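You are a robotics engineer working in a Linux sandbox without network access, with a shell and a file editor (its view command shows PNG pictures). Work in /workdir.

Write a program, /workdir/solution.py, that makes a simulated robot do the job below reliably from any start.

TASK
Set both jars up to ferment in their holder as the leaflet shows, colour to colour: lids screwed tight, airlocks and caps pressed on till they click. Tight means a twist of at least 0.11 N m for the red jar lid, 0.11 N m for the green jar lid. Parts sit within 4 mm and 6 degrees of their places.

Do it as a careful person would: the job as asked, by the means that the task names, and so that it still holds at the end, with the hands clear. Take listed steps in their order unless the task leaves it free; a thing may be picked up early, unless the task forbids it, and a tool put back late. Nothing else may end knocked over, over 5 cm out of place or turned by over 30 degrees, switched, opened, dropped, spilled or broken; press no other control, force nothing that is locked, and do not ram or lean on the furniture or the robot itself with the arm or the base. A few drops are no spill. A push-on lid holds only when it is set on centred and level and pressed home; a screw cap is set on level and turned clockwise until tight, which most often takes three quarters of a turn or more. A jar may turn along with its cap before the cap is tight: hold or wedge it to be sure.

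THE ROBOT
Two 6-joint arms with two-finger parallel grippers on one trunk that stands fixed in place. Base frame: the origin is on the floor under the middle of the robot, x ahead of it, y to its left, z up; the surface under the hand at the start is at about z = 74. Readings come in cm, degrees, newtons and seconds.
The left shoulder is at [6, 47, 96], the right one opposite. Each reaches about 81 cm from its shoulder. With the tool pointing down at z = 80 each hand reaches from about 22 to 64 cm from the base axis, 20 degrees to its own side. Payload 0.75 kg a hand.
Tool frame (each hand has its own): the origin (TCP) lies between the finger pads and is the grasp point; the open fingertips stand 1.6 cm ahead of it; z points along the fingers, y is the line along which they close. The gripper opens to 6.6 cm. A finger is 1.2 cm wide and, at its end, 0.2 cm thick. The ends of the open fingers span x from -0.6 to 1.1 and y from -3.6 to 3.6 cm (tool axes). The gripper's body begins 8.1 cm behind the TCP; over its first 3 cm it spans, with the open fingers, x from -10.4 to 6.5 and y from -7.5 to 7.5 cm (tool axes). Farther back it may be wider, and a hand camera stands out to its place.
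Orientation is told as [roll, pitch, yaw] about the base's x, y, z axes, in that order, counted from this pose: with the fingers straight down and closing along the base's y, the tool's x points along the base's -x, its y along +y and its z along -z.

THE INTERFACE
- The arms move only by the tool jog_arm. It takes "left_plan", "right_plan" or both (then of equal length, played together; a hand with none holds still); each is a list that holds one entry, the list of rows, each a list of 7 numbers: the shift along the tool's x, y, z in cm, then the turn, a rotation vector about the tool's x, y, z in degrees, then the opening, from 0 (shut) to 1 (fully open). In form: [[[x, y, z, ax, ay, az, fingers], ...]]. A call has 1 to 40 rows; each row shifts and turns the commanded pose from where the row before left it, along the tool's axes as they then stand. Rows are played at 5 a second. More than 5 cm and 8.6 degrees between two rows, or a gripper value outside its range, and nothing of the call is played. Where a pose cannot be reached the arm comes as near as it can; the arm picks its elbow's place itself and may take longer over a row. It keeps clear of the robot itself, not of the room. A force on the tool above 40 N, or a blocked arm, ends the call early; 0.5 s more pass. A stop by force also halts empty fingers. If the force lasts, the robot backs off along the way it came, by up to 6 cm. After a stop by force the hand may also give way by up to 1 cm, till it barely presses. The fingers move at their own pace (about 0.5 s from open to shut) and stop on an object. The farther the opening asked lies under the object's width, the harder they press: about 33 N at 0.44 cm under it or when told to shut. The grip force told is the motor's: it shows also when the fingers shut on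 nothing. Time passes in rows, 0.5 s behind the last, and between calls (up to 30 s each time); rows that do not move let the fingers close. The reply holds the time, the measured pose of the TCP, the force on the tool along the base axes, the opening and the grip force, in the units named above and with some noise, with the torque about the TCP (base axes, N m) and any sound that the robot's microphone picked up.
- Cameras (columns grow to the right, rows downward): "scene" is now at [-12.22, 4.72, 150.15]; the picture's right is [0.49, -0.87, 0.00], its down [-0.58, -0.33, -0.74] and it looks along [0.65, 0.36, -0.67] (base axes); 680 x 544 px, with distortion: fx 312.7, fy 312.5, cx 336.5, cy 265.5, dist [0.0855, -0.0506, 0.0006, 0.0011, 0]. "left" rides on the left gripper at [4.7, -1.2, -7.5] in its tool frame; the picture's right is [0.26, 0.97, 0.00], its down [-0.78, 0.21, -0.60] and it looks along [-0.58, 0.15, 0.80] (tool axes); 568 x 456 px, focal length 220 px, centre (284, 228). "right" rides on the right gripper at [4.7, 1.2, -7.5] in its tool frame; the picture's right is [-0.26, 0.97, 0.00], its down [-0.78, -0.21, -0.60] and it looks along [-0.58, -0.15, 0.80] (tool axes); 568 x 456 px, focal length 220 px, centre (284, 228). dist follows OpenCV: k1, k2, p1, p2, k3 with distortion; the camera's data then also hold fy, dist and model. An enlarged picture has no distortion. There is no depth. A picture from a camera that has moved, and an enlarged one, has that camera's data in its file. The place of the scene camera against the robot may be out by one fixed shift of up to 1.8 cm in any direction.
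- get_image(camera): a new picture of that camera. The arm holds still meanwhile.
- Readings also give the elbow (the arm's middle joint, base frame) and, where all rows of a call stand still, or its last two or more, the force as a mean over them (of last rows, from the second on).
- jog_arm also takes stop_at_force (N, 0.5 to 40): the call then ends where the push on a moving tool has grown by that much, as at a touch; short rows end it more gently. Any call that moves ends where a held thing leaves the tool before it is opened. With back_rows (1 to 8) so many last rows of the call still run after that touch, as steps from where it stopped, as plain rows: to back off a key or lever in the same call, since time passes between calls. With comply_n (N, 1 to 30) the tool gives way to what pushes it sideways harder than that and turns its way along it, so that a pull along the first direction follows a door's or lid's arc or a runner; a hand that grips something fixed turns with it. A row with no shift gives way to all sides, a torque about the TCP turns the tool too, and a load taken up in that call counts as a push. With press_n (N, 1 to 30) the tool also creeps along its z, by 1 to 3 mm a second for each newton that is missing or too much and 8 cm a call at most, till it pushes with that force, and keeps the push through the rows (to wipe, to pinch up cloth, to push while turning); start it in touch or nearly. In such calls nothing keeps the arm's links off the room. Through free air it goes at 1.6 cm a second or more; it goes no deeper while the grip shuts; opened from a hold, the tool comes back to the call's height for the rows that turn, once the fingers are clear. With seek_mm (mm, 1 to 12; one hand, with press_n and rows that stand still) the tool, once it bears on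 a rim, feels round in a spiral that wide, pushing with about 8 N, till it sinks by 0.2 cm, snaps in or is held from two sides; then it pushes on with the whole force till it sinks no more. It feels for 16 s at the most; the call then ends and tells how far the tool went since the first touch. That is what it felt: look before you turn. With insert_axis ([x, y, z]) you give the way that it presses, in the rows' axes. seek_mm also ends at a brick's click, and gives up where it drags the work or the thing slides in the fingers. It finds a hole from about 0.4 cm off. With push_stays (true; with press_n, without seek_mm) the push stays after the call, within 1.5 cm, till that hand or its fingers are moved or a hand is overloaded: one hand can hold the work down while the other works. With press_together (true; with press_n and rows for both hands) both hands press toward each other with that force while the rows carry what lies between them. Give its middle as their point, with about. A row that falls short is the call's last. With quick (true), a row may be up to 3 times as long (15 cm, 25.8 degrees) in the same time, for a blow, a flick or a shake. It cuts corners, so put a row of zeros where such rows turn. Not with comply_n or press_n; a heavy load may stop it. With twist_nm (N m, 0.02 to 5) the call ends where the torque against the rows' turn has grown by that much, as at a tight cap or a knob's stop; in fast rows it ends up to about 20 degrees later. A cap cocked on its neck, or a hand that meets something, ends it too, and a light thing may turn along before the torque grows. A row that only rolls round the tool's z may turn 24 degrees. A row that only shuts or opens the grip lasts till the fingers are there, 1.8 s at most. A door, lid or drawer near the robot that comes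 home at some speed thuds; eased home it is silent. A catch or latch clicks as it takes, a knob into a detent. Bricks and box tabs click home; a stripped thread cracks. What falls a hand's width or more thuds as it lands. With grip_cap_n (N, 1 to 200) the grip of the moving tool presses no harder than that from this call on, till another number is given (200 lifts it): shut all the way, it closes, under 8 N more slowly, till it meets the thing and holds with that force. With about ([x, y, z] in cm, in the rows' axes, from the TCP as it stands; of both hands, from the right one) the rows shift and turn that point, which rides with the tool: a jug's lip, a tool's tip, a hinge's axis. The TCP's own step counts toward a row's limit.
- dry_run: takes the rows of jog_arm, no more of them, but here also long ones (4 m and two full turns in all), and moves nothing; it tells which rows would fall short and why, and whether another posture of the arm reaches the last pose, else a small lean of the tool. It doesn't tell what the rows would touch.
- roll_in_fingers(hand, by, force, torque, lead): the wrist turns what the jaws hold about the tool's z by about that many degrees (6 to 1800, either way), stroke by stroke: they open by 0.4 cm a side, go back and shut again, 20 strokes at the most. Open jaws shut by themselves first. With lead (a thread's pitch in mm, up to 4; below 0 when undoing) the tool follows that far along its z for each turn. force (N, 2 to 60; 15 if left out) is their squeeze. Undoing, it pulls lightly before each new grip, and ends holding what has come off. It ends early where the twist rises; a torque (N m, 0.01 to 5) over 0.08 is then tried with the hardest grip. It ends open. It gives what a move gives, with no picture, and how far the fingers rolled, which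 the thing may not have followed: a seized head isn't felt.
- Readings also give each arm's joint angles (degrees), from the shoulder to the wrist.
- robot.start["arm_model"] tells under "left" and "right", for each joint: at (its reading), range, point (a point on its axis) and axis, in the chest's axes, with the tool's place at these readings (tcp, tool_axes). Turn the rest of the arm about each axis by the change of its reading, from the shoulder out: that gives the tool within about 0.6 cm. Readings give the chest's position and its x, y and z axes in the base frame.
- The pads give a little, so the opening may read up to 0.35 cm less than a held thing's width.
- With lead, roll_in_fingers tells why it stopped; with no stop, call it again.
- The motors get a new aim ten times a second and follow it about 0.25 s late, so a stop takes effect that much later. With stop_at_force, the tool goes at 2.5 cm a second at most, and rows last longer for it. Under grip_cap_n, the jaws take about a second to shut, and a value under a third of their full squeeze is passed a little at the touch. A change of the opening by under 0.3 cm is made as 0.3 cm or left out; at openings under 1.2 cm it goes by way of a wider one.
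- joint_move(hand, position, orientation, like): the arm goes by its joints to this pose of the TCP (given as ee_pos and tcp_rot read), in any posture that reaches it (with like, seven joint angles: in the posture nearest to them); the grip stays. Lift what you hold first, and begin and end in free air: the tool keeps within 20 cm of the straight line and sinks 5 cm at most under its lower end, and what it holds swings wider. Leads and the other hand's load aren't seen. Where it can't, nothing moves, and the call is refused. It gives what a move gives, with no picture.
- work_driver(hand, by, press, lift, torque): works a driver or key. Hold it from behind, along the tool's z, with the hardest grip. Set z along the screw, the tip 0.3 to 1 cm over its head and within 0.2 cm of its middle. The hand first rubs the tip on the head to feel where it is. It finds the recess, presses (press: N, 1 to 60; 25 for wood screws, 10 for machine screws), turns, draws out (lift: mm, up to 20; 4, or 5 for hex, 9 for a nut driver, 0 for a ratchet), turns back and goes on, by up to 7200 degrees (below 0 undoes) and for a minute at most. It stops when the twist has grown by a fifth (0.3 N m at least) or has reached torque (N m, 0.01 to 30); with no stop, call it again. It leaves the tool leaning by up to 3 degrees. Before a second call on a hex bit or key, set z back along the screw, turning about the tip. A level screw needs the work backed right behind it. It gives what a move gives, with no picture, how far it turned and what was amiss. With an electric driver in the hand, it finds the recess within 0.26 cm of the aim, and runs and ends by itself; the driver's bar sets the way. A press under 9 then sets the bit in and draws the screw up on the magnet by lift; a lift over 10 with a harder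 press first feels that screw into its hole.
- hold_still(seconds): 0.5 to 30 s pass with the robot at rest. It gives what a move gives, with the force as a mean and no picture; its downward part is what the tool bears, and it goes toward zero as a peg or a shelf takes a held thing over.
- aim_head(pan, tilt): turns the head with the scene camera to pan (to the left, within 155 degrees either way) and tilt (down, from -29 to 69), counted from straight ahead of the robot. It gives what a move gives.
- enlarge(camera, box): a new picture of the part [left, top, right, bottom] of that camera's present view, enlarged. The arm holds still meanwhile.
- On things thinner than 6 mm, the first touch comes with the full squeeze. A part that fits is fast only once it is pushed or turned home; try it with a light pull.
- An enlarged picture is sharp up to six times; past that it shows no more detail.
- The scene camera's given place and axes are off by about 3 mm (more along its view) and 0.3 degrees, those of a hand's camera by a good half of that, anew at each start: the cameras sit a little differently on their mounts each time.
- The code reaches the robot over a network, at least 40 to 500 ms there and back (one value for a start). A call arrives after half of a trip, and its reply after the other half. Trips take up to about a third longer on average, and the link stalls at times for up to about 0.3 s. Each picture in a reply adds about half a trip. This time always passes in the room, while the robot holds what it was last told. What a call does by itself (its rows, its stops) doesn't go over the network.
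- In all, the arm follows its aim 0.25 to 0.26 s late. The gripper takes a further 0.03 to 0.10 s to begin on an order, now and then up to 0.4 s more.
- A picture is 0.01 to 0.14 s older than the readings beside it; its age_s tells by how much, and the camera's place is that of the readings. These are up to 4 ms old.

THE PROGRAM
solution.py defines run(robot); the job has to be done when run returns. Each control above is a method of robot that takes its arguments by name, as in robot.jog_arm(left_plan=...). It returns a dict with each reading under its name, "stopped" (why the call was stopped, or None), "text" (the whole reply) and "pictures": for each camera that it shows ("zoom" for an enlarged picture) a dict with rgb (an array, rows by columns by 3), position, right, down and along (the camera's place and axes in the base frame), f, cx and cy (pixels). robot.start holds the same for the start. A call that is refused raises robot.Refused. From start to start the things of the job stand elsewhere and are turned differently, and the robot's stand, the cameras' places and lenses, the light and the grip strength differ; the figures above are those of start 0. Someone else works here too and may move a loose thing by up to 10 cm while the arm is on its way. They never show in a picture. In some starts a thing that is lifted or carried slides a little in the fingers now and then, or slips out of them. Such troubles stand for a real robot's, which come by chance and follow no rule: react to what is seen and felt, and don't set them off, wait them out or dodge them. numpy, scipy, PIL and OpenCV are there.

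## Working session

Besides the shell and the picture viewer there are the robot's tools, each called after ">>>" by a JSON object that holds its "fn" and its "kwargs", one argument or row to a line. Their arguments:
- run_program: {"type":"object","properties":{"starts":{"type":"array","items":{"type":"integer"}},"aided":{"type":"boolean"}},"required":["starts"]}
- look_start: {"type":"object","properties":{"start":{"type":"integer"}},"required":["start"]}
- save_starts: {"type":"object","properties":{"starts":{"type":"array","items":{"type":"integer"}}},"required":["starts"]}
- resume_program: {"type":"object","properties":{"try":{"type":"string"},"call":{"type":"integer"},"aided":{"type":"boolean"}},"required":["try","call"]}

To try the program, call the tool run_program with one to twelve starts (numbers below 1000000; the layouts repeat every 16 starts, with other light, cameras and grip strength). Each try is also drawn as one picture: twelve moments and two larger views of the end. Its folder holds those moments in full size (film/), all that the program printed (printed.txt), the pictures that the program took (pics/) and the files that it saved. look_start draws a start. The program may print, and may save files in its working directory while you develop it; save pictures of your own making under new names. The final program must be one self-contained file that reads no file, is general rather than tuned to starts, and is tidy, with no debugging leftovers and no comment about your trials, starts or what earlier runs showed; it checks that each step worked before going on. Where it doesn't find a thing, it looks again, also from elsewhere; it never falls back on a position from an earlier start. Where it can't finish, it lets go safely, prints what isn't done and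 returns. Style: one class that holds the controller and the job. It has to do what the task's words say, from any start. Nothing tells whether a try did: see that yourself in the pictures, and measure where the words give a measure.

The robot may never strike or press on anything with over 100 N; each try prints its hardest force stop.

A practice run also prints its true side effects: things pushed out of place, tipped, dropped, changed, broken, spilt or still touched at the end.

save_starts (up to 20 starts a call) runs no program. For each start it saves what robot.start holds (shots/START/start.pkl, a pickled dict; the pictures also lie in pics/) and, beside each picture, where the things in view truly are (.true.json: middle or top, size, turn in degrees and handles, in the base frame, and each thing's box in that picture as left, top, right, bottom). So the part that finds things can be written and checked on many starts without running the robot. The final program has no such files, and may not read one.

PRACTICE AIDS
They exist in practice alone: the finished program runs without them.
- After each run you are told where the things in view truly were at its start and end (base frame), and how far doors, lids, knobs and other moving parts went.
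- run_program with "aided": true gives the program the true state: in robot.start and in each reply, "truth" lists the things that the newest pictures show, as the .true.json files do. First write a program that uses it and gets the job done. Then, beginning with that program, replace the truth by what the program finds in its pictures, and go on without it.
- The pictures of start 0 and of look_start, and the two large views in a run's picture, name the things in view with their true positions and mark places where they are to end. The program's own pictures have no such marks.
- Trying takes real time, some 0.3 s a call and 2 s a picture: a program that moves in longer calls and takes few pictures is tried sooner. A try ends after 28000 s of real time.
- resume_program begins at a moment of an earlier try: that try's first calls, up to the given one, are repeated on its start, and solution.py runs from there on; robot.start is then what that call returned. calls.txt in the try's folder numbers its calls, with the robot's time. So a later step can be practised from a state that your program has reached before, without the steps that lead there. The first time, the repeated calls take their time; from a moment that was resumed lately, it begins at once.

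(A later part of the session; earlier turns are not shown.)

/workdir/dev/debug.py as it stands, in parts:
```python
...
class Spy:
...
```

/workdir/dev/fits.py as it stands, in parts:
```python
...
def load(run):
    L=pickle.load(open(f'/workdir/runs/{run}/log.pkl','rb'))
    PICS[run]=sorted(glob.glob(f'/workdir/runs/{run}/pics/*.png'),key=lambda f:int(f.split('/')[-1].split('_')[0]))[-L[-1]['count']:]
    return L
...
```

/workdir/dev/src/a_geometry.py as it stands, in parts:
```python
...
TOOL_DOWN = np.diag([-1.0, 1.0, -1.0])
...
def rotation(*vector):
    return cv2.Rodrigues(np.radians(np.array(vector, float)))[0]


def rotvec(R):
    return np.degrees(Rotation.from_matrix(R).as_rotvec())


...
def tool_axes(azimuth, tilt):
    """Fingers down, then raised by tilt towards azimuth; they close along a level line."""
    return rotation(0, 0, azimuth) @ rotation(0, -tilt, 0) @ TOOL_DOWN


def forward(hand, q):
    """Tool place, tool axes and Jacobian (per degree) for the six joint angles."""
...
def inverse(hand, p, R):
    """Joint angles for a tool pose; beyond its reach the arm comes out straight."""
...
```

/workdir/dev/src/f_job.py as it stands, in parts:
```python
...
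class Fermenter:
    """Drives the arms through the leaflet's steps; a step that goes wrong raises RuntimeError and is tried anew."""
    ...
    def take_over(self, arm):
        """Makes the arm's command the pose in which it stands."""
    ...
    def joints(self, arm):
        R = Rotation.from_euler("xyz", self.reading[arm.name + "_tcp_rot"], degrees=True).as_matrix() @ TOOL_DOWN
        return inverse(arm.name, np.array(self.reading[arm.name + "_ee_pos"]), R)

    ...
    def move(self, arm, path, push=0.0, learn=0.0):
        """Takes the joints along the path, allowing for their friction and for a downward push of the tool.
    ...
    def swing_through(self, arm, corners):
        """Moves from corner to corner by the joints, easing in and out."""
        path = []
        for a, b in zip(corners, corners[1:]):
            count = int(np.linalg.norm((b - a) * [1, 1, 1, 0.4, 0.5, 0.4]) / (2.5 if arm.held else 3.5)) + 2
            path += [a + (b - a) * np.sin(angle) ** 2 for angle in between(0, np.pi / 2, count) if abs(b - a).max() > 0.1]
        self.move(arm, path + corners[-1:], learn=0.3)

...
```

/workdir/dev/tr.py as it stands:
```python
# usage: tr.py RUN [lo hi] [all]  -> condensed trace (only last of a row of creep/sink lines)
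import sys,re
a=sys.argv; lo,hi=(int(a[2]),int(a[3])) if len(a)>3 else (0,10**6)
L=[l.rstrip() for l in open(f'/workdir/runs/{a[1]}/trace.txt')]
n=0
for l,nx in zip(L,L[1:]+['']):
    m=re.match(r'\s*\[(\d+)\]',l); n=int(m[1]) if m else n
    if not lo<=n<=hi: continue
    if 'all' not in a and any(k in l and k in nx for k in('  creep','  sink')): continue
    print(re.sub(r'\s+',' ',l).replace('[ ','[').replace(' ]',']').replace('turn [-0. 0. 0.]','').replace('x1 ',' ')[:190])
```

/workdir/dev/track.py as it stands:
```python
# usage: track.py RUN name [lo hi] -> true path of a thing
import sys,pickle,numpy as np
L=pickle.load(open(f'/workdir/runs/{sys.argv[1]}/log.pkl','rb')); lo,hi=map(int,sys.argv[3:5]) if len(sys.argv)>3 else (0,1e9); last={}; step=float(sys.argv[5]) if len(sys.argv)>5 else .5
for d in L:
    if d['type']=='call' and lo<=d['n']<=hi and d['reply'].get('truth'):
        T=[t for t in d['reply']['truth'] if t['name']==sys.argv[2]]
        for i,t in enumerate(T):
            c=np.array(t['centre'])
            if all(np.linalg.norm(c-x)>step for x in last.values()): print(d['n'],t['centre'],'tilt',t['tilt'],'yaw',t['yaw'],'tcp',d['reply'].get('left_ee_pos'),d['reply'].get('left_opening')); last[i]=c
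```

```bash
cd /workdir/dev; python3 track.py 033_start3 "beet jar" 200 3000 .4 | head -30; python3 tr.py 033_start3 1590 1730 | cut -c1-150 | grep -v creep
```

```text
200 [51.3, 5.3, 83.8] tilt 2 yaw 28.0 tcp [51.23, 5.19, 86.56] 5.85
203 [51.3, 5.4, 83.3] tilt 2 yaw 28.0 tcp [51.15, 5.28, 86.12] 5.85
220 [39.4, 46.2, 106.8] tilt 0 yaw 69.0 tcp [39.34, 46.12, 109.55] 5.85
221 [27.8, 51.8, 107.2] tilt 2 yaw 83.0 tcp [27.89, 51.7, 110.0] 5.85
230 [52.3, 29.8, 82.0] tilt 0 yaw 71.0 tcp [52.12, 29.6, 85.02] 5.78
232 [52.3, 29.8, 79.8] tilt 0 yaw 71.0 tcp [52.15, 29.63, 82.73] 5.81
244 [52.6, 29.5, 79.8] tilt 0 yaw 71.0 tcp [52.32, 29.34, 82.22] 5.78
245 [52.7, 29.7, 82.6] tilt 0 yaw 71.0 tcp [52.43, 29.47, 85.1] 5.78
246 [51.2, 5.3, 86.6] tilt 0 yaw 21.0 tcp [51.09, 5.2, 89.32] 5.78
247 [51.4, 4.4, 86.6] tilt 0 yaw 20.0 tcp [51.27, 4.24, 89.32] 5.78
248 [51.5, 5.0, 85.3] tilt 1 yaw 21.0 tcp [51.4, 4.88, 88.06] 5.78
251 [51.6, 4.5, 86.6] tilt 0 yaw 21.0 tcp [51.5, 4.39, 89.29] 5.78
252 [51.7, 5.1, 85.4] tilt 1 yaw 21.0 tcp [51.52, 4.95, 88.1] 5.78
255 [51.5, 4.5, 86.5] tilt 0 yaw 20.0 tcp [51.39, 4.32, 89.28] 5.78
256 [51.6, 5.0, 85.5] tilt 1 yaw 21.0 tcp [51.48, 4.89, 88.25] 5.78
259 [51.6, 4.5, 86.4] tilt 0 yaw 20.0 tcp [51.48, 4.4, 89.11] 5.78
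260 [51.7, 5.0, 85.5] tilt 0 yaw 21.0 tcp [51.55, 4.89, 88.19] 5.78
263 [51.5, 5.2, 85.0] tilt 0 yaw 21.0 tcp [51.43, 5.06, 87.72] 5.78
265 [51.4, 5.4, 84.3] tilt 0 yaw 21.0 tcp [51.25, 5.24, 87.03] 5.78
268 [51.3, 5.5, 83.9] tilt 0 yaw 21.0 tcp [51.21, 5.35, 86.6] 5.78
271 [51.2, 5.5, 83.4] tilt 1 yaw 21.0 tcp [51.09, 5.35, 86.13] 5.78
277 [51.1, 5.4, 83.0] tilt 1 yaw 21.0 tcp [51.01, 5.35, 85.75] 5.78
281 [51.1, 5.4, 82.5] tilt 1 yaw 21.0 tcp [51.01, 5.3, 85.24] 5.78
283 [51.1, 5.4, 82.0] tilt 1 yaw 21.0 tcp [51.0, 5.34, 84.75] 5.78
285 [51.1, 5.5, 81.3] tilt 1 yaw 20.0 tcp [50.96, 5.43, 84.07] 5.78
287 [51.1, 5.5, 80.8] tilt 1 yaw 20.0 tcp [51.01, 5.45, 83.48] 5.78
290 [51.4, 5.3, 80.6] tilt 0 yaw 20.0 tcp [51.21, 5.36, 83.49] 6.61
1522 [51.6, 5.7, 80.6] tilt 2 yaw -153.0 tcp [51.64, 6.6, 91.61] 3.15
1673 [51.5, 6.0, 83.5] tilt 4 yaw -150.0 tcp [51.17, 5.55, 99.34] 1.86
1674 [51.8, 6.2, 82.7] tilt 6 yaw -151.0 tcp [51.48, 5.3, 98.67] 1.86
 [1590] push 8.0 [-0.06 0.06 -0.8] [1.4, 0.5, 11.7]
 [1591] ['heard: snap']
 [1591] push 10.5 [-0.02 0.02 -0.9] [1.4, -0.1, 16.3]
[1596] t2416 cpu136 check
 [1598] fit airlock q0.83 shift [-0.04 -0.12 0.04] turn [0.1 0.5 0.]
 [1598] fit lid q0.84 shift [0.01 -0.1 0.02] turn [0.1 0.4 0.]
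[1598] t2417 cpu136 install float red
 [1598] tilt 30 cost 0.8
[1598] t2417 cpu137 pick float
 [1603] fit float q0.88 shift [0.06 -0.12 -0.16] turn [-0. -0. -0.]
 [1605] grasp error [0.79 -0.58 1.26] force [-3.9, 7.6, 4.6]
 [1606] TROUBLE the float is not between the fingers
[1606] t2436 cpu137 free_hands
[1608] t2439 cpu137 take_stock
[1608] t2439 cpu137 survey
 [1618] loose ['red cap', 'green cap', 'float', 'float']
[1618] t2452 cpu140 install float red
 [1618] tilt 30 cost 0.5
[1618] t2452 cpu141 pick float
 [1623] fit float q0.87 shift [0.03 -0.13 -0.16] turn [-0. 0. -0.]
 [1625] grasp error [1.04 -0.47 1.39] force [-2.2, 6.5, 7.5]
 [1626] TROUBLE the float is not between the fingers
[1626] t2474 cpu141 free_hands
[1628] t2477 cpu141 take_stock
[1628] t2477 cpu141 survey
 [1638] loose ['red cap', 'green cap', 'float', 'float']
[1638] t2489 cpu144 install float red
 [1638] tilt 30 cost 0.5
[1638] t2489 cpu145 pick float
 [1643] fit float q0.85 shift [0.03 -0.11 -0.13] turn [-0. 0. -0.]
 [1645] grasp error [0.67 0.15 0.02] force [-2.6, 8.9, 0.9]
 [1646] width 1.86
[1648] t2518 cpu145 line_up
 [1652] fit float q0.88 shift [-0.01 -0.14 0.04] turn [-0.5 -0.5 0.]
 [1652] fit airlock q0.83 shift [0.12 0.15 -0.03] turn [-0.2 0.2 0.]
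 [1652] miss [-0.43 0.76 -2.37] radial -0.83 lean 2.1
 [1656] fit float q0.91 shift [-0.01 -0.01 -0.] turn [0.1 -0.1 0.]
 [1656] fit airlock q0.80 shift [-0.03 -0.02 0.03] turn [-0.2 0.3 0.]
 [1656] miss [-0.51 0.41 -1.67] radial -0.66 lean 1.4
 [1660] fit float q0.91 shift [0. -0. -0.] turn [0. -0. 0.]
 [1660] fit airlock q0.81 shift [-0.01 0.01 0.] turn [-0.1 0.3 0.]
 [1660] miss [-0.51 0.38 -1.62] radial -0.63 lean 1.3
 [1664] fit float q0.89 shift [-0. 0. 0.] turn [0.1 -0. 0.]
 [1664] fit airlock q0.83 shift [0.02 -0. -0.01] turn [-0.2 0.3 0.]
 [1664] miss [-0.47 0.45 -1.77] radial -0.65 lean 1.4
 [1671] fit float q0.92 shift [-0.01 0. 0.01] turn [0. -0.3 0.]
 [1671] fit airlock q0.82 shift [0. 0.01 -0.01] turn [-0. -0. -0.]
 [1671] close miss [-0.35 0.27 0.85]
[1672] t2546 cpu147 line_up
 [1676] fit float q0.77 shift [0.01 -0. -0.01] turn [-0.3 -0.2 0.]
 [1676] fit airlock q0.66 shift [0.81 -0.87 0.05] turn [0.2 -0.2 -0.]
 [1676] miss [0.4 -0.38 -1.17] radial 0.55 lean 0.9
 [1680] fit float q0.80 shift [0.02 -0.01 -0.01] turn [-0.1 -0. 0.]
 [1680] fit airlock q0.61 shift [0.66 -0.57 0.01] turn [0. -0. 0.]
 [1680] miss [0.13 -0.06 -1.4] radial 0.14 lean 1.2
 [1684] fit float q0.78 shift [0.01 -0. -0.] 
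 [1684] fit airlock q0.63 shift [0.87 -0.57 0.21] turn [0.1 -0.2 0.]
 [1684] miss [0.3 -0.26 -1.25] radial 0.40 lean 1.0
 [1688] fit float q0.77 shift [-0.03 0.02 0.02] turn [0.2 -0. -0.]
 [1688] fit airlock q0.65 shift [0.85 -0.6 0.11] turn [0.1 -0.1 -0.]
 [1688] miss [0.37 -0.34 -1.16] radial 0.50 lean 0.8
 [1706] fit float q0.55 shift [0.09 -0.17 0.15] turn [0.8 1.9 -0.]
 [1706] fit float q0.41 shift [-0.22 0.2 0.09] turn [0.5 1.2 0.]
 [1706] fit airlock q0.52 shift [0.15 0.18 -0.] turn [0. 0. 0.]
 [1706] close miss [-0.74 0.91 0.38]
 [1714] ['stops so far: 1, the hardest at 40 N', 'stopped in row 3 (left hand): the force on the tool passed its limit at 40 N (the readings are from 
 [1715] ['stops so far: 1, the hardest at 40 N']
 [1715] TROUBLE the left arm was stopped: stopped in row 3 (left hand): the force on the tool passed its limit at 40 N (the readings are from after th
[1715] t2596 cpu149 free_hands
[1715] t2596 cpu149 take_stock
[1715] t2596 cpu149 survey
 [1716] ['stops so far: 1, the hardest at 40 N']
 [1717] ['stops so far: 1, the hardest at 40 N']
 [1725] loose ['red cap', 'green cap', 'float']
[1725] t2610 cpu152 put_down float
 [1726] ['stops so far: 1, the hardest at 40 N']
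 [1727] ['stops so far: 1, the hardest at 40 N']
 [1728] ['stops so far: 1, the hardest at 40 N']
 [1729] ['stops so far: 1, the hardest at 40 N']
 [1730] ['stops so far: 1, the hardest at 40 N']
```

```bash
cd /workdir/dev; cat quant.py; echo ----; cat x1.py; echo ----; cat x2.py; echo ---; cat build.py; echo ---; cat lagview.py
```

```text
from fits import *
def q_of(r,h='left'): return inverse(h,np.array(r[h+'_ee_pos']),Rotation.from_euler('xyz',r[h+'_tcp_rot'],degrees=True).as_matrix()@TOOL_DOWN)
def pairs(run):
    out=[]
    for d in load(run):
        if d['type']=='call' and d['name']=='joint_move' and d['args']['hand']=='left':
            p=np.array(d['args']['position']); R=Rotation.from_euler('xyz',d['args']['orientation'],degrees=True).as_matrix()@TOOL_DOWN
        if d['type']=='call' and 'left_plan' in d['args']:
            for row in d['args']['left_plan'][0]: p=p+R@row[:3]; R=R@rotation(*row[3:6])
            out.append((p,R,q_of(d['reply']),np.array(d['reply']['left_joint angles'])[[0,1,3,4,5,6]]))
    return out
if __name__=='__main__':
    D=pairs('025_start0')[4:]
    def score(fn):
        E=np.array([q-inverse('left',*fn(p,R)) for p,R,q,_ in D[:100]]); return E[:,[0,3,4,5]].std(0)
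    print('none',score(lambda p,R:(p,R)))
    rnd=lambda x,s:np.round(x/s)*s
    res=[]
    for s in (.1,.2,.25,.3,.4,.5,np.degrees(.005),np.degrees(.01),.75,1,360/1024,360/512):
        for nm,B in (('rel',TOOL_DOWN),('abs',np.eye(3))):
            for seq in ('xyz','XYZ','zyz'):
                res.append((score(lambda p,R:(p,Rotation.from_euler(seq,rnd(Rotation.from_matrix(R@B).as_euler(seq,degrees=True),s),degrees=True).as_matrix()@B)),s,nm,seq))
            res.append((score(lambda p,R:(p,rotation(*rnd(rotvec(R@B),s))@B)),s,nm,'rv'))
            res.append((score(lambda p,R:(p,Rotation.from_quat(rnd(Rotation.from_matrix(R@B).as_quat(),np.radians(s))).as_matrix()@B)),s,nm,'quat'))
    for s in (.05,.1,.2): res.append((score(lambda p,R:(rnd(p,s),R)),s,'pos',''))
    for r in sorted(res,key=lambda r:r[0][1])[:6]: print(r)
    for p,R,q,ja in D[10:38]:
        P,Q,_=forward('left',q); print(inverse('left',p,R),q-inverse('left',p,R),'cart',(P-p)*10,rotvec(R.T@Q))
----

def _run(self):
    arm=self.left; OUT=[]
    for a in self.arms.values(): self.take_over(a); self.park(a)
    for q in ([-21,10,106,21,30,-41],):
        q=np.array(q,float); self.swing_through(arm,[self.joints(arm),q]); self.move(arm,[self.joints(arm)]); aim=arm.aim; p,R,_=forward('left',aim)
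        for name,dp,dr,n in (('rollz.1',0*UP,R[:,2]*.1,14),('pitch.1',0*UP,R[:,1]*.1,14),('yaw.1',0*UP,UP*.1,14),('z.3mm',-.03*UP,0*UP,14),('z2mm',-.2*UP,0*UP,14),('x.3mm',.03*heading(0),0*UP,14),('y.3mm',.03*heading(90),0*UP,14),('y2mm',.2*heading(90),0*UP,14)):
            D=[]
            for k in list(range(1,n+1))+list(range(n-1,-1,-1)):
                to=inverse('left',p+dp*k,rotation(*dr*k)@R)
                self.command(arm,[to,to]); D.append(np.r_[to-aim,self.joints(arm)-aim])
            OUT.append((name,np.array(D)))
    pickle.dump(OUT,open('steps.pkl','wb'))
Fermenter.run=_run
----

def run(robot):
    global SPY
    SPY = Spy(robot)
    job = Fermenter(SPY); arm = job.left
    job.take_over(arm)
    def series(tag, d, n, pre=None):
        R = tool_axes(0, 25)
        job.swing_through(arm, [job.joints(arm), inverse('left', np.array([47., 47, 103]), R)])
        job.slide(arm, np.array([46., 47, 101]), R)
        out = [job.reading['left_ee_pos']]; J = [job.reading['left_joint angles']]
        for k in range(n):
            p, R, _ = forward('left', arm.aim)
            job.command(arm, [inverse('left', p + s, R) for s in ([np.array(d) + pre] if pre else []) + [np.array(d)]])
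            out.append(job.reading['left_ee_pos']); J.append(job.reading['left_joint angles'])
        D = np.round(np.diff(out, axis=0) * 100).astype(int); J = np.round(np.diff(J, axis=0) * 10).astype(int)
        print(tag, d, pre)
        for i in range(3): print('  ', 'xyz'[i], ' '.join('%3d' % v for v in D[:, i]))
        for i in (4, 5, 6): print('  ', i + 1, ' '.join('%3d' % v for v in J[:, i]))
    series('a', [-.014, 0, -.02], 36)
    series('b', [0, 0, -.05], 36)
    series('c', [0, 0.02, -.05], 30)
    series('d', [0, 0, -.15], 24)
    series('e', [-.05, 0.03, -.15], 24)
---
# usage: build.py final | build.py [RUN CALL] [-x extra.py]
import sys,glob,pickle,base64,zlib,re
src=''.join(open(f).read() for f in sorted(glob.glob('/workdir/dev/src/*.py')))
a=sys.argv[1:]
if a[:1]==['final']:
    src=re.sub(r'\n *note\(.*\)(?=\n)','',src)
else:
    src+=open('/workdir/dev/debug.py').read()
    if '-x' in a: src+=open(a[a.index('-x')+1]).read(); a=a[:a.index('-x')]
    if a:
        L=pickle.load(open(f'/workdir/runs/{a[0]}/log.pkl','rb')); S=[d for d in L if d['type']=='state']
        print([(d['n'],)+d['step'] for d in S])
        d=[d for d in S if d['n']==int(a[1])][0]
        src+=f"\nSTATE=({d['n']},{base64.b64encode(zlib.compress(d['state']))!r})\n"
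open('/workdir/solution.py','w').write(src); compile(src,'solution.py','exec')
---
from fits import *
def q_of(r,h='left'): return inverse(h,np.array(r[h+'_ee_pos']),Rotation.from_euler('xyz',r[h+'_tcp_rot'],degrees=True).as_matrix()@TOOL_DOWN)
L=load(sys.argv[1]); last=np.zeros(6); p=R=None; lo,hi=int(sys.argv[2]),int(sys.argv[3]); cmd0=np.zeros(6); pic=np.zeros(6)
for d in L:
    if d['type']=='state' and p is None: p,R,_=forward('left',pickle.loads(d['state'])['left'].aim)
    if d['type']=='call' and d['name']=='joint_move' and d['args']['hand']=='left':
        p=np.array(d['args']['position']); R=Rotation.from_euler('xyz',d['args']['orientation'],degrees=True).as_matrix()@TOOL_DOWN
    if d['type']=='call' and 'left_plan' in d['args']:
        for row in np.round(d['args']['left_plan'][0],2): p=p+R@row[:3]; R=R@rotation(*row[3:6])
        q=q_of(d['reply']); cmd=inverse('left',p,R)
        if lo<=d['n']<=hi: print(d['n'],'q',q.round(0),'dcmd',cmd-cmd0,'dq',q-last,'lag',q-cmd)
        last=q; cmd0=cmd
    if d['type']=='fit' and lo<=d['n']<=hi and abs(d['cam']['q']-pic).max()>0:
        pic=d['cam']['q']
        if abs(pic-last).max()>.07: print('     pic-reading',pic-last)
```

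```bash
cd /workdir/dev; cat > x3.py <<'E'


def run(robot):
    global SPY
    SPY = Spy(robot)
    job = Fermenter(SPY); arm = job.left
    job.take_over(arm)
    S = Record()
    def play(aims):
        rows = []
        for q in aims:
            p, R, _ = forward('left', q)
            row = np.round(np.r_[(p - S.p) @ S.R, rotvec(S.R.T @ R)], 2)
            S.p, S.R = S.p + S.R @ row[:3], S.R @ rotation(*row[3:])
            rows.append([*row.tolist(), 1.0])
        job.reading = SPY.jog_arm(left_plan=[rows])
    def series(tag, d, n, wig):
        R = tool_axes(-20, 35)
        q0 = inverse('left', np.array([58., 30, 101]), R)
        job.swing_through(arm, [job.joints(arm), q0 - [2, 3, 3, 2, 2, 2]])
        job.take_over(arm); job.move(arm, [q0 - [1, 1, 1, 1, 1, 1], q0])
        S.p, S.R, _ = forward('left', arm.aim); aim = arm.aim
        out = [job.joints(arm)]
        for k in range(n):
            aim = aim + np.array(d) * (1 if k < n * 2 // 3 or tag[0] == 'j' else -1)
            play(([aim + [0, 0, 0, 0, 0, wig]] if wig else []) + [aim, aim])
            out.append(job.joints(arm))
        arm.aim = aim
        D = np.round(np.diff(out, axis=0) * 100).astype(int)
        print(tag, d, wig)
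        for i in range(6):
            if abs(D[:, i]).max() > 6: print('  ', [1, 2, 4, 5, 6, 7][i], ' '.join('%3d' % v for v in D[:, i]))
    for wig in (0, 0.7, 1.3, 2.5):
        series('j2', [0, .15, 0, 0, 0, 0], 20, wig)
        series('w6', [0, 0, 0, 0, .1, 0], 30, wig)
E
python3 build.py -x x3.py
```

```text
(no output)
```

>>> {"fn": "run_program", "kwargs": {
  "starts": [0]
}}

```text
start 0: the program ran to its end; ended at 353 s after 225 calls; force stops 0; side effects: none; picture: runs/034_start0/film.png
truly, at the start (base frame, cm): jar holder middle [44.5, 27.3, 75.5], turned -4.0 degrees; beet jar middle [51.8, 39.1, 79.7], turned -13.0 degrees; glass weight middle [32.9, 43.2, 75.4], turned 143.0 degrees; airlock float middle [38.7, 13.2, 75.6], turned 77.0 degrees; bean jar middle [56.4, 54.3, 79.7], turned 40.0 degrees; glass weight middle [40.5, 46.8, 75.4], turned 112.0 degrees; airlock float middle [49.3, 4.3, 75.6], turned -167.0 degrees; red jar lid middle [51.3, 11.2, 75.4], turned -27.0 degrees; red airlock middle [42.4, -5.7, 75.6], turned -78.0 degrees; red airlock cap middle [28.0, 31.7, 74.6], turned 139.0 degrees; green jar lid middle [46.5, 55.3, 75.4], turned 165.0 degrees; green airlock middle [26.2, 18.7, 75.6], turned 67.0 degrees; green airlock cap middle [30.4, 5.5, 74.6], turned 119.0 degrees; drying block middle [40.1, 2.3, 75.0], turned -71.0 degrees; square slider middle [41.0, 66.5, 75.5], turned -96.0 degrees; hub nut middle [31.5, 68.0, 74.8], turned 0.0 degrees
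truly, at the end (base frame, cm): jar holder middle [44.5, 27.3, 75.5], turned -4.0 degrees; beet jar middle [51.8, 39.1, 79.7], turned -13.0 degrees; glass weight middle [32.9, 43.2, 75.4], turned 143.0 degrees; airlock float middle [38.7, 13.2, 75.6], turned 77.0 degrees; bean jar middle [56.4, 54.3, 79.7], turned 40.0 degrees; glass weight middle [40.5, 46.8, 75.4], turned 112.0 degrees; airlock float middle [49.3, 4.3, 75.6], turned -167.0 degrees; red jar lid middle [51.3, 11.2, 75.4], turned -27.0 degrees; red airlock middle [42.4, -5.7, 75.6], turned -78.0 degrees; red airlock cap middle [28.0, 31.7, 74.6], turned 139.0 degrees; green jar lid middle [46.5, 55.3, 75.4], turned 165.0 degrees; green airlock middle [26.2, 18.7, 75.6], turned 67.0 degrees; green airlock cap middle [30.4, 5.5, 74.6], turned 119.0 degrees; drying block middle [40.1, 2.3, 75.0], turned -71.0 degrees; leaflet middle [71.0, 26.3, 87.3], turned -98.0 degrees
   8   4  10  21  17  12   3  19  34  -1  26   5  28   0  15  18
   4   4  -1   8 -12   8  -2   2   3 -13   8   6  11  -2   7  -7   6   3   4  -7   2
   5  -7  26 -12  23 -34  36 -67  39  21 -22   6  30 -23  16  -2 -34  -5  32  -9 -19
   6  15  36   4  -3  -7   0  -5  -2  17  -1  -9 -19   7  -6  11 -22  19  -3 -18  20
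   7   9  24  18 -25  30 -63  74 -40 -24  39  20 -54   8 -13   1  32  22 -43  50 -17
w6 [0, 0, 0, 0, 0.1, 0] 1.3
   1  21  -1   3   0  -2   2  -1   2  -4   1   1  -3  -2   4   3  -3  -1  -3   2   3   2   2  -1  -1   0   4  -2  -1  -1   3
   2   2   9  -7   2   6   2   1   3   1   0  -3   6   0   0   5   5  -5   1   6   0   2   2   1  -6   6   4   2  -4   0   4
   4  30  -9  32   5  -1  -2  -2  -1   3   2   9  -8   1   3  -5  -8  10  -2 -11   6  -4  -1   0  11  -9   1  -2   7   1 -10
   5  60 -19  15  -1 -10  -4   4  14 -18  -7  17   8  -8  11  -6 -11  -2  -2   0  42 -14 -20  -1 -12  43 -18 -10  17  -5   7
   6   0  39 -15 -17  25   9   1   8  26  18  -5  32  -2  -3  20  23   5   0  15  25   2  -2 -11 -15  -5 -26   0 -12 -21  16
   7  -3  15   3  17   1 -23  23   5  -1  -4 -30  13  -1 -19  -7  19   2   3  -1 -48  42  21  19 -24 -47  51  35 -62  -4  18
j2 [0, 0.15, 0, 0, 0, 0] 2.5
   1   9   4   6  -4   6  -4   3   4  -2   3  -5   4  -3   1  -2   1   4  -2  -2   1
   2  26  27  21   5  13  15  13  23   1  31   1  11  38  18   4   9  15  11  16  19
   4   2   4   3  -3   2  -7  10 -10   4  -9   6   8  -8   2  -2   2   0   5   6 -11
   5  25  14  14 -18  19 -22  29   6  -6   0 -23  14 -12  -7   8  -8  16 -16 -16  35
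   6  34  10  -3 -12  15  10 -12   7  -5   8 -18   2  10  -1 -11  -2   6   3 -12  13
   7  39   3 -40  33 -35  52 -82  34 -19  14  -5  20  20  12 -29  30 -15  -5  -4 -17
w6 [0, 0, 0, 0, 0.1, 0] 2.5
   1   1  11   1  -4   5   4  -3   1  -3   0   0   2   5  -3   3  -3   2  -1  -3   3   1   4  -5  -1  -3   6   0   0  -5  -2
   2  13  12  -4   8  -1   1   0   6  -5   9  -1  -2   4   1   4  -6   4   1  -1   3   1   1   1   1   1   2  -2   2   0  -3
   4  20  -6  24  -9  -3   2   6  -3   6 -13   4   4   0   0  -4  20  -1  -1   3  -4   0  -5   5   1  -4  -5   3   0   0   6
   5 -12  38  -8 -25  25  -6   7  11 -27  29 -44  31   6   2 -23  22 -22   7   9  16 -16 -17  13  -9 -37  38   5  -2 -31  14
   6  16  36 -20  21  34  -4  -5   7  48   5  -4  -1  37 -11  18 -23   7  21   8  12   9  -6 -36   8   1   4 -41   8  -1 -32
   7  89 -70  30  13 -47  26 -28  25  14 -38  64 -41  17 -49  56 -39  39 -46  30 -30  45 -17  -5  15  19  -6 -38  18   9   9
```

```bash
cd /workdir; cat runs/034_start0/printed.txt | cut -c1-140 | head -42
```

```text
j2 [0, 0.15, 0, 0, 0, 0] 0
   1   4   0   4   0   0   0   1   0  -3   9   2  -2   3   0   2   0   1   1   1  -1
   2   5  34  14   6  21   3  11  33   3  18  20  17  12  19  14  12  18  13   4  31
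   4  38   0  -1   0  -3   9  -7   4   4   1  -5   5   6  -4   1   2  -5  -1  -2   7
   5   8  -6   2   0  -1   0   0  32 -16  21   0  -2   2  -1   1   0   0  -7   0 -46
   6 -12  46  -3  -7   2 -12   6   4  -7  -8   6  -2  -8   5  -5  -4   7 -12   8   0
   7  -2   3  -5   0   0  -1  -1   1  14 -23  -2   3  -4   0  -3   0  -1  12   0  16
w6 [0, 0, 0, 0, 0.1, 0] 0
   2   6  -2  -3   7   1  -1   4   1   0   2   2   4   1   1  -6   0  -1   5   1  -2   1   3  -2   3  -1   1   1   1   3   5
   4  13  28  14  26   5   4 -10   3   6  -1   0  -5  -2   0  11   0   1  -9  12   0  -4  -6   3  -5  -4  -1  -4  -3  -7  -6
   5  -2 -10   2  15   1  -1 -10   0  33   0   1  -4  -1  -8  -1   0   1  -1   0  12   0 -17   1   1  49 -16   0   1   0 -44
   6   1   3 -11  -2  -6  17  15  -4  66  -1  -1  31  10  -2   5   0   0  14 -13  52   3   3 -11   2 -33   0   3   2   4 -31
   7   2  14  -3 -14  -2   0  17   0 -18  -1  -2   5   0  15   0   0  -2   1   0 -11   0  15  -2  -3 -39  14   0  -2  -1   5
j2 [0, 0.15, 0, 0, 0, 0] 0.7
   2  20   7  19   3   2  20  24  10   2  20  26  16  26   4  17   8  11  18  10  27
   4  14  58  -3   5   7   7  -4   0   5   1   3  -9   1   4  -3   1   7   2  -5   3
   5  33 -21 -14  -3   7   0  23  -4   0   0 -43   5  -4  24   0  -3   1   1  -3  13
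   6  18 -36  13  -8  -8 -18  21  -1  -7 -11  10  14  22 -27  -3   0  -8 -10   5  10
   7  12   6  37  -9 -12  14   2  -9   0  -1  13   5   4 -10   0   4  -2  -2   6 -11
w6 [0, 0, 0, 0, 0.1, 0] 0.7
   2   8   1   4   1  -1   1   4  -1  -1   3   5   2   1   0   8  -1   1   4  -2  -1   5   0   3  -3   3   2   2  -4   2  -4
   4  18  13   0   6   9   1  -3  11  -2  -4  -5  -5   2   4  -7   1   3  -3   9   7 -11   2  -2   6  -7  -4  -3  10  -4   9
   5   9 -38   0   6   1  -8   0  20 -12  12   1 -19  42   1 -24   1   0   0   0  -3  -1  10  -1   0   0  -7  17 -45  -1  42
   6  44 -15   6  23  -8  -2  10  30  32   2  30   2  -2  -4  28   0  -4  10  -7  24  16  -1  -1 -13   4 -29  -8  -8   1 -43
   7  23  52  -1 -13  -2  13  -1 -24  35 -53  27 -13 -14  -2  25  -2   0   0   1   4   1 -19   1   0  -1  31 -62  67   1 -74
j2 [0, 0.15, 0, 0, 0, 0] 1.3
   1   5  -2  -3  10  -7   5   0   3   1   2   0  -2   0   1   0   1  -2   4  -2  -4
   2  21  26  28  16   8   4  10  21  17  12   3  19  34  -1  26   5  28   0  15  18
   4   4  -1   8 -12   8  -2   2   3 -13   8   6  11  -2   7  -7   6   3   4  -7   2
   5  -7  26 -12  23 -34  36 -67  39  21 -22   6  30 -23  16  -2 -34  -5  32  -9 -19
   6  15  36   4  -3  -7   0  -5  -2  17  -1  -9 -19   7  -6  11 -22  19  -3 -18  20
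   7   9  24  18 -25  30 -63  74 -40 -24  39  20 -54   8 -13   1  32  22 -43  50 -17
w6 [0, 0, 0, 0, 0.1, 0] 1.3
   1  21  -1   3   0  -2   2  -1   2  -4   1   1  -3  -2   4   3  -3  -1  -3   2   3   2   2  -1  -1   0   4  -2  -1  -1   3
   2   2   9  -7   2   6   2   1   3   1   0  -3   6   0   0   5   5  -5   1   6   0   2   2   1  -6   6   4   2  -4   0   4
   4  30  -9  32   5  -1  -2  -2  -1   3   2   9  -8   1   3  -5  -8  10  -2 -11   6  -4  -1   0  11  -9   1  -2   7   1 -10
   5  60 -19  15  -1 -10  -4   4  14 -18  -7  17   8  -8  11  -6 -11  -2  -2   0  42 -14 -20  -1 -12  43 -18 -10  17  -5   7
   6   0  39 -15 -17  25   9   1   8  26  18  -5  32  -2  -3  20  23   5   0  15  25   2  -2 -11 -15  -5 -26   0 -12 -21  16
   7  -3  15   3  17   1 -23  23   5  -1  -4 -30  13  -1 -19  -7  19   2   3  -1 -48  42  21  19 -24 -47  51  35 -62  -4  18
j2 [0, 0.15, 0, 0, 0, 0] 2.5
   1   9   4   6  -4   6  -4   3   4  -2   3  -5   4  -3   1  -2   1   4  -2  -2   1
   2  26  27  21   5  13  15  13  23   1  31   1  11  38  18   4   9  15  11  16  19
```

```bash
cd /workdir/dev; cat > quant2.py <<'E'
from fits import *
def q_of(r,h='left'): return inverse(h,np.array(r[h+'_ee_pos']),Rotation.from_euler('xyz',r[h+'_tcp_rot'],degrees=True).as_matrix()@TOOL_DOWN)
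def pairs(run):
    out=[]
    for d in pickle.load(open(f'/workdir/runs/{run}/log.pkl','rb')):
        if d['type']=='call' and d['name']=='joint_move' and d['args']['hand']=='left':
            p=np.array(d['args']['position']); R=Rotation.from_euler('xyz',d['args']['orientation'],degrees=True).as_matrix()@TOOL_DOWN
        if d['type']=='call' and 'left_plan' in d['args']:
            R0=R
            for row in np.round(d['args']['left_plan'][0],2): p=p+R@row[:3]; R=R@rotation(*row[3:6])
            r=d['reply']
            out.append((p,R,np.array(r['left_ee_pos']),Rotation.from_euler('xyz',r['left_tcp_rot'],degrees=True).as_matrix()@TOOL_DOWN,np.array(r['left_joint angles']),np.linalg.norm(rotvec(R0.T@R))))
    return out
if __name__=='__main__':
    D=pairs('034_start0')
    for p,R,P,Q,ja,t in D[24:58]+D[-30:]:
        print(Rotation.from_matrix(R@TOOL_DOWN).as_euler('xyz',degrees=True),'cmd',inverse('left',p,R),'lag',(ja[[0,1,3,4,5,6]]-inverse('left',p,R)).round(1), 'dR',rotvec(R.T@Q).round(1),'dp',(P-p))
E
python3 quant2.py
```

```text
Traceback (most recent call last):
  File "/workdir/dev/quant2.py", line 15, in <module>
    D=pairs('034_start0')
  File "/workdir/dev/quant2.py", line 5, in pairs
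    for d in pickle.load(open(f'/workdir/runs/{run}/log.pkl','rb')):
                         ~~~~^^^^^^^^^^^^^^^^^^^^^^^^^^^^^^^^^^^^^
FileNotFoundError: [Errno 2] No such file or directory: '/workdir/runs/034_start0/log.pkl'
```

```bash
cd /workdir/dev; head -c 1500 ../runs/034_start0/calls.txt; python3 - <<'E'
from quant2 import *
D=sum([pairs(f'033_start{k}') for k in (2,5,3)],[])
D=[d for d in D if d[5]>1.0]; print(len(D))
pickle.dump(D,open('/tmp/q.pkl','wb'))
E=np.array([rotvec(R.T@Q) for p,R,P,Q,ja,t in D]); print(E.std(0))
L=np.array([ja[[0,1,3,4,5,6]]-inverse('left',p,R) for p,R,P,Q,ja,t in D]); print(np.median(abs(L),0))
E
```

```text
1 1.0 s joint_move
2 5.3 s jog_arm
3 6.5 s joint_move
4 8.3 s jog_arm
5 9.6 s jog_arm
6 11.0 s jog_arm
7 12.4 s jog_arm
8 13.8 s jog_arm
9 15.2 s jog_arm
10 16.5 s jog_arm
11 18.0 s jog_arm
12 19.4 s jog_arm
13 20.8 s jog_arm
14 22.2 s jog_arm
15 23.5 s jog_arm
16 24.9 s jog_arm
17 26.3 s jog_arm
18 27.7 s jog_arm
19 29.1 s jog_arm
20 30.4 s jog_arm
21 31.8 s jog_arm
22 33.2 s jog_arm
23 34.6 s jog_arm
24 36.0 s jog_arm
25 38.4 s jog_arm
26 39.5 s joint_move
27 41.3 s jog_arm
28 42.7 s jog_arm
29 44.2 s jog_arm
30 45.6 s jog_arm
31 47.0 s jog_arm
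32 48.4 s jog_arm
33 49.8 s jog_arm
34 51.1 s jog_arm
35 52.5 s jog_arm
36 54.0 s jog_arm
37 55.4 s jog_arm
38 56.7 s jog_arm
39 58.1 s jog_arm
40 59.6 s jog_arm
41 61.0 s jog_arm
42 62.4 s jog_arm
43 63.8 s jog_arm
44 65.2 s jog_arm
45 66.6 s jog_arm
46 67.9 s jog_arm
47 69.3 s jog_arm
48 70.8 s jog_arm
49 72.1 s jog_arm
50 73.5 s jog_arm
51 74.9 s jog_arm
52 76.3 s jog_arm
53 77.8 s jog_arm
54 79.2 s jog_arm
55 80.6 s jog_arm
56 82.0 s jog_arm
57 83.3 s jog_arm
58 85.5 s jog_arm
59 86.7 s joint_move
60 88.5 s jog_arm
61 90.1 s jog_arm
62 91.8 s jog_arm
63 93.3 s jog_arm
64 94.9 s jog_arm
65 96.5 s jog_arm
66 98.2 s jog_arm
67 99.7 s jog_arm
68 101.3 s jog_arm
69 102.9 s jog_arm
70 104.5 s jog_arm
71 106.1 s jog_arm
72 107.7 s jog_arm
73 109.3 s jog_arm
74 110.9 s jog_arm
75 112.4 s jog_arm
76 114.0 s jog_arm
77 115.6 s jog_arm
78 117.2 s jog_arm
79 118.7 s jog_arm
80 120.3 s jog_arm
81 122.6 s jog_arm
82 123.8 s joint_move
83 125.6889
[0.72 1.48 0.47]
[85.24  1.41  0.41  0.17  0.24  0.23]
```

```bash
cd /workdir/dev; python3 - <<'E'
from quant2 import *
D=pickle.load(open('/tmp/q.pkl','rb'))
D=[d for d in D if abs(d[4][[4,5,6]]-inverse('left',d[0],d[1])[3:]).max()<1.0]; print(len(D))
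L=np.array([ja[[4,5,6]]-inverse('left',p,R)[3:] for p,R,P,Q,ja,t in D]); print(L.mean(0),L.std(0))
L-=L.mean(0)
reps={}
for nm,B in (('rel',TOOL_DOWN),('abs',np.eye(3))):
    for seq in ('xyz','XYZ','zyz','ZYX','zxy'):
        reps[nm+seq]=(lambda R,B=B,seq=seq:Rotation.from_matrix(R@B).as_euler(seq,degrees=True),lambda c,B=B,seq=seq:Rotation.from_euler(seq,c,degrees=True).as_matrix()@B)
    reps[nm+'rv']=(lambda R,B=B:rotvec(R@B),lambda c,B=B:rotation(*c)@B)
    reps[nm+'quat']=(lambda R,B=B:np.degrees(Rotation.from_matrix(R@B).as_quat())*2,lambda c,B=B:Rotation.from_quat(c).as_matrix()@B)
def orth(c):
    U,_,V=np.linalg.svd(np.radians(c).reshape(3,3)); return U@V
reps['mat']=(lambda R:np.degrees(R.ravel()),orth)
f=np.arange(0.4,8,0.0005)
for nm,(enc,dec) in reps.items():
    C=np.array([enc(d[1]) for d in D]); out=[]
    for i in range(C.shape[1]):
        G=np.array([(inverse('left',d[0],dec(c+.01*np.eye(len(c))[i]))-inverse('left',d[0],d[1]))[3:]/.01 for d,c in zip(D,C)])
        G=np.clip(G,-3,3); r=(G*L).sum(1)/np.sqrt((G*G).sum(1)+1e-6)
        P=abs(np.exp(2j*np.pi*f[:,None]*C[:,i])@r)/np.sqrt((r*r).sum())
        out.append('%.1f@%.4f'%(P.max(),1/f[P.argmax()]))
    print(nm,out)
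Q=np.array([inverse('left',d[0],d[1]) for d in D])
for i in range(3):
    P=abs(np.exp(2j*np.pi*f[:,None]*Q[:,3+i])@L[:,i])/np.sqrt((L[:,i]**2).sum()); print('joint',i,P.max(),1/f[P.argmax()])
E
```

```text
851
[-0.02  0.09 -0.  ] [0.29 0.33 0.33]
relxyz ['4.1@1.0352', '3.0@0.2845', '3.9@0.9276']
relXYZ ['3.2@0.1747', '2.9@0.1314', '4.3@0.7971']
relzyz ['3.0@0.1362', '3.7@0.4886', '4.3@1.7391']
relZYX ['3.9@0.9276', '3.0@0.2845', '4.1@1.0352']
relzxy ['3.9@1.1448', '3.2@1.5456', '2.7@1.1468']
relrv ['2.9@0.4031', '3.0@0.2057', '4.0@0.6105']
relquat ['3.3@0.1631', '3.2@2.3310', '3.8@0.2932', '4.6@0.7488']
absxyz ['4.2@1.0923', '3.0@0.2845', '4.0@1.7606']
absXYZ ['3.2@0.1748', '2.9@0.1314', '4.2@0.7965']
abszyz ['3.0@0.1361', '3.7@0.4886', '4.3@1.7406']
absZYX ['4.0@1.7606', '3.0@0.2845', '4.2@1.0923']
abszxy ['3.9@1.1448', '3.2@1.5456', '2.8@0.2179']
absrv ['3.2@0.1447', '2.9@1.4451', '2.6@0.2807']
absquat ['4.0@0.6192', '3.9@0.7559', '3.4@0.1631', '2.9@0.1515']
mat ['4.9@1.1730', '4.0@0.3921', '2.9@1.1429', '3.0@0.4635', '3.6@0.1517', '3.2@0.8275', '3.0@0.4312', '2.8@2.2099', '2.7@0.3274']
joint 0 2.9285333872140873 1.0050251256281402
joint 1 2.7213017019897516 2.325581395348837
joint 2 3.946609068550621 2.4213075060532687
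```

```bash
cd /workdir/dev; python3 fits.py 033_start3 'n in (1603,1623,1643,1671,1676,1706)' 3; python3 - <<'E'
import pickle
L=pickle.load(open('/workdir/runs/033_start3/log.pkl','rb'))
for d in L:
    if d['type']=='call' and d['n'] in (1603,1604,1605,1606,1644,1645):
        r=d['reply']; print(d['n'],d['name'],r.get('left_ee_pos'),r.get('left_tcp_rot'),r.get('left_joint angles'),r.get('left_ft_force'))
    if d['type']=='call' and d['n']==1612: print([(t['name'],t['centre']) for t in d['reply']['truth']])
E
python3 lagview.py 033_start3 1600 1606
```

```text
1603 enlarge None None None None
1604 jog_arm [33.77, -14.27, 80.2] [0.2, -32.4, -63.9] [66.0, 56.9, 0.0, 53.1, -2.2, 37.6, 3.4] [-3.8, 9.4, 0.9]
1605 jog_arm [34.18, -15.33, 79.46] [-0.4, -33.4, -63.7] [65.9, 60.3, 0.0, 48.4, -1.4, 38.0, 3.0] [-3.9, 7.6, 4.6]
1606 jog_arm [34.11, -15.24, 78.91] [0.0, -32.8, -64.0] [66.0, 60.8, 0.0, 48.1, -1.7, 38.4, 3.0] [-4.0, 6.3, 1.2]
[('jar holder', [46.6, 7.9, 75.5]), ('beet jar', [51.7, 5.6, 80.5]), ('glass weight', [41.6, 10.1, 84.4]), ('airlock float', [30.7, -15.0, 75.6]), ('bean jar', [41.6, 10.2, 80.5]), ('glass weight', [51.8, 5.6, 84.4]), ('airlock float', [46.5, -12.7, 75.6]), ('red jar lid', [51.7, 5.6, 86.5]), ('red airlock', [51.7, 5.6, 89.8]), ('red airlock cap', [27.7, 0.4, 74.6]), ('green jar lid', [41.6, 10.2, 86.5]), ('green airlock', [41.6, 10.2, 89.8]), ('green airlock cap', [38.7, -6.0, 74.6]), ('lock peg', [31.5, 61.0, 76.1]), ('hub nut', [31.5, 53.0, 74.8]), ('square slider', [41.0, 51.5, 75.5])]
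1644 jog_arm [30.61, -14.24, 79.72] [-0.1, -31.6, -66.7] [68.4, 54.7, 0.0, 58.4, -1.3, 35.3, 2.5] [-3.4, 7.5, 1.0]
1645 jog_arm [30.98, -14.99, 78.22] [-0.1, -31.4, -66.3] [68.3, 58.4, 0.0, 53.9, -1.7, 36.4, 3.0] [-2.6, 8.9, 0.9]
1600 q [-66.  47.  57.  -2.  44.   2.] dcmd [   1.18   37.2   -61.4    85.96   -2.26 -121.76] dq [   0.99   35.36  -61.61   85.58   -1.94 -121.62] lag [-0.15  0.31 -0.11 -0.06  0.39  0.21]
1601 q [-66.  49.  62.  -1.  37.   2.] dcmd [ 0.02  1.8   5.42  0.96 -7.24  0.27] dq [ 0.04  2.02  5.08  0.86 -6.83 -0.01] lag [-0.13  0.53 -0.45 -0.16  0.8  -0.07]
     pic-reading [ 0.02  0.04  0.18  0.03 -0.02 -0.04]
1604 q [-66.  57.  53.  -2.  38.   4.] dcmd [ 0.1   8.09 -9.81 -1.07  0.91  0.38] dq [ 0.05  7.94 -8.6  -1.53  0.3   1.08] lag [-0.18  0.38  0.76 -0.62  0.2   0.63]
1605 q [-66.  60.  49.  -1.  38.   3.] dcmd [ 0.03  3.68 -4.64  0.04  0.93 -0.07] dq [ 0.1   3.22 -4.6   0.86  0.35 -0.62] lag [-0.11 -0.08  0.8   0.2  -0.38  0.07]
1606 q [-66.  61.  48.  -2.  38.   3.] dcmd [0. 0. 0. 0. 0. 0.] dq [-0.1   0.63 -0.4  -0.43  0.39  0.18] lag [-0.21  0.55  0.39 -0.23  0.01  0.25]
```

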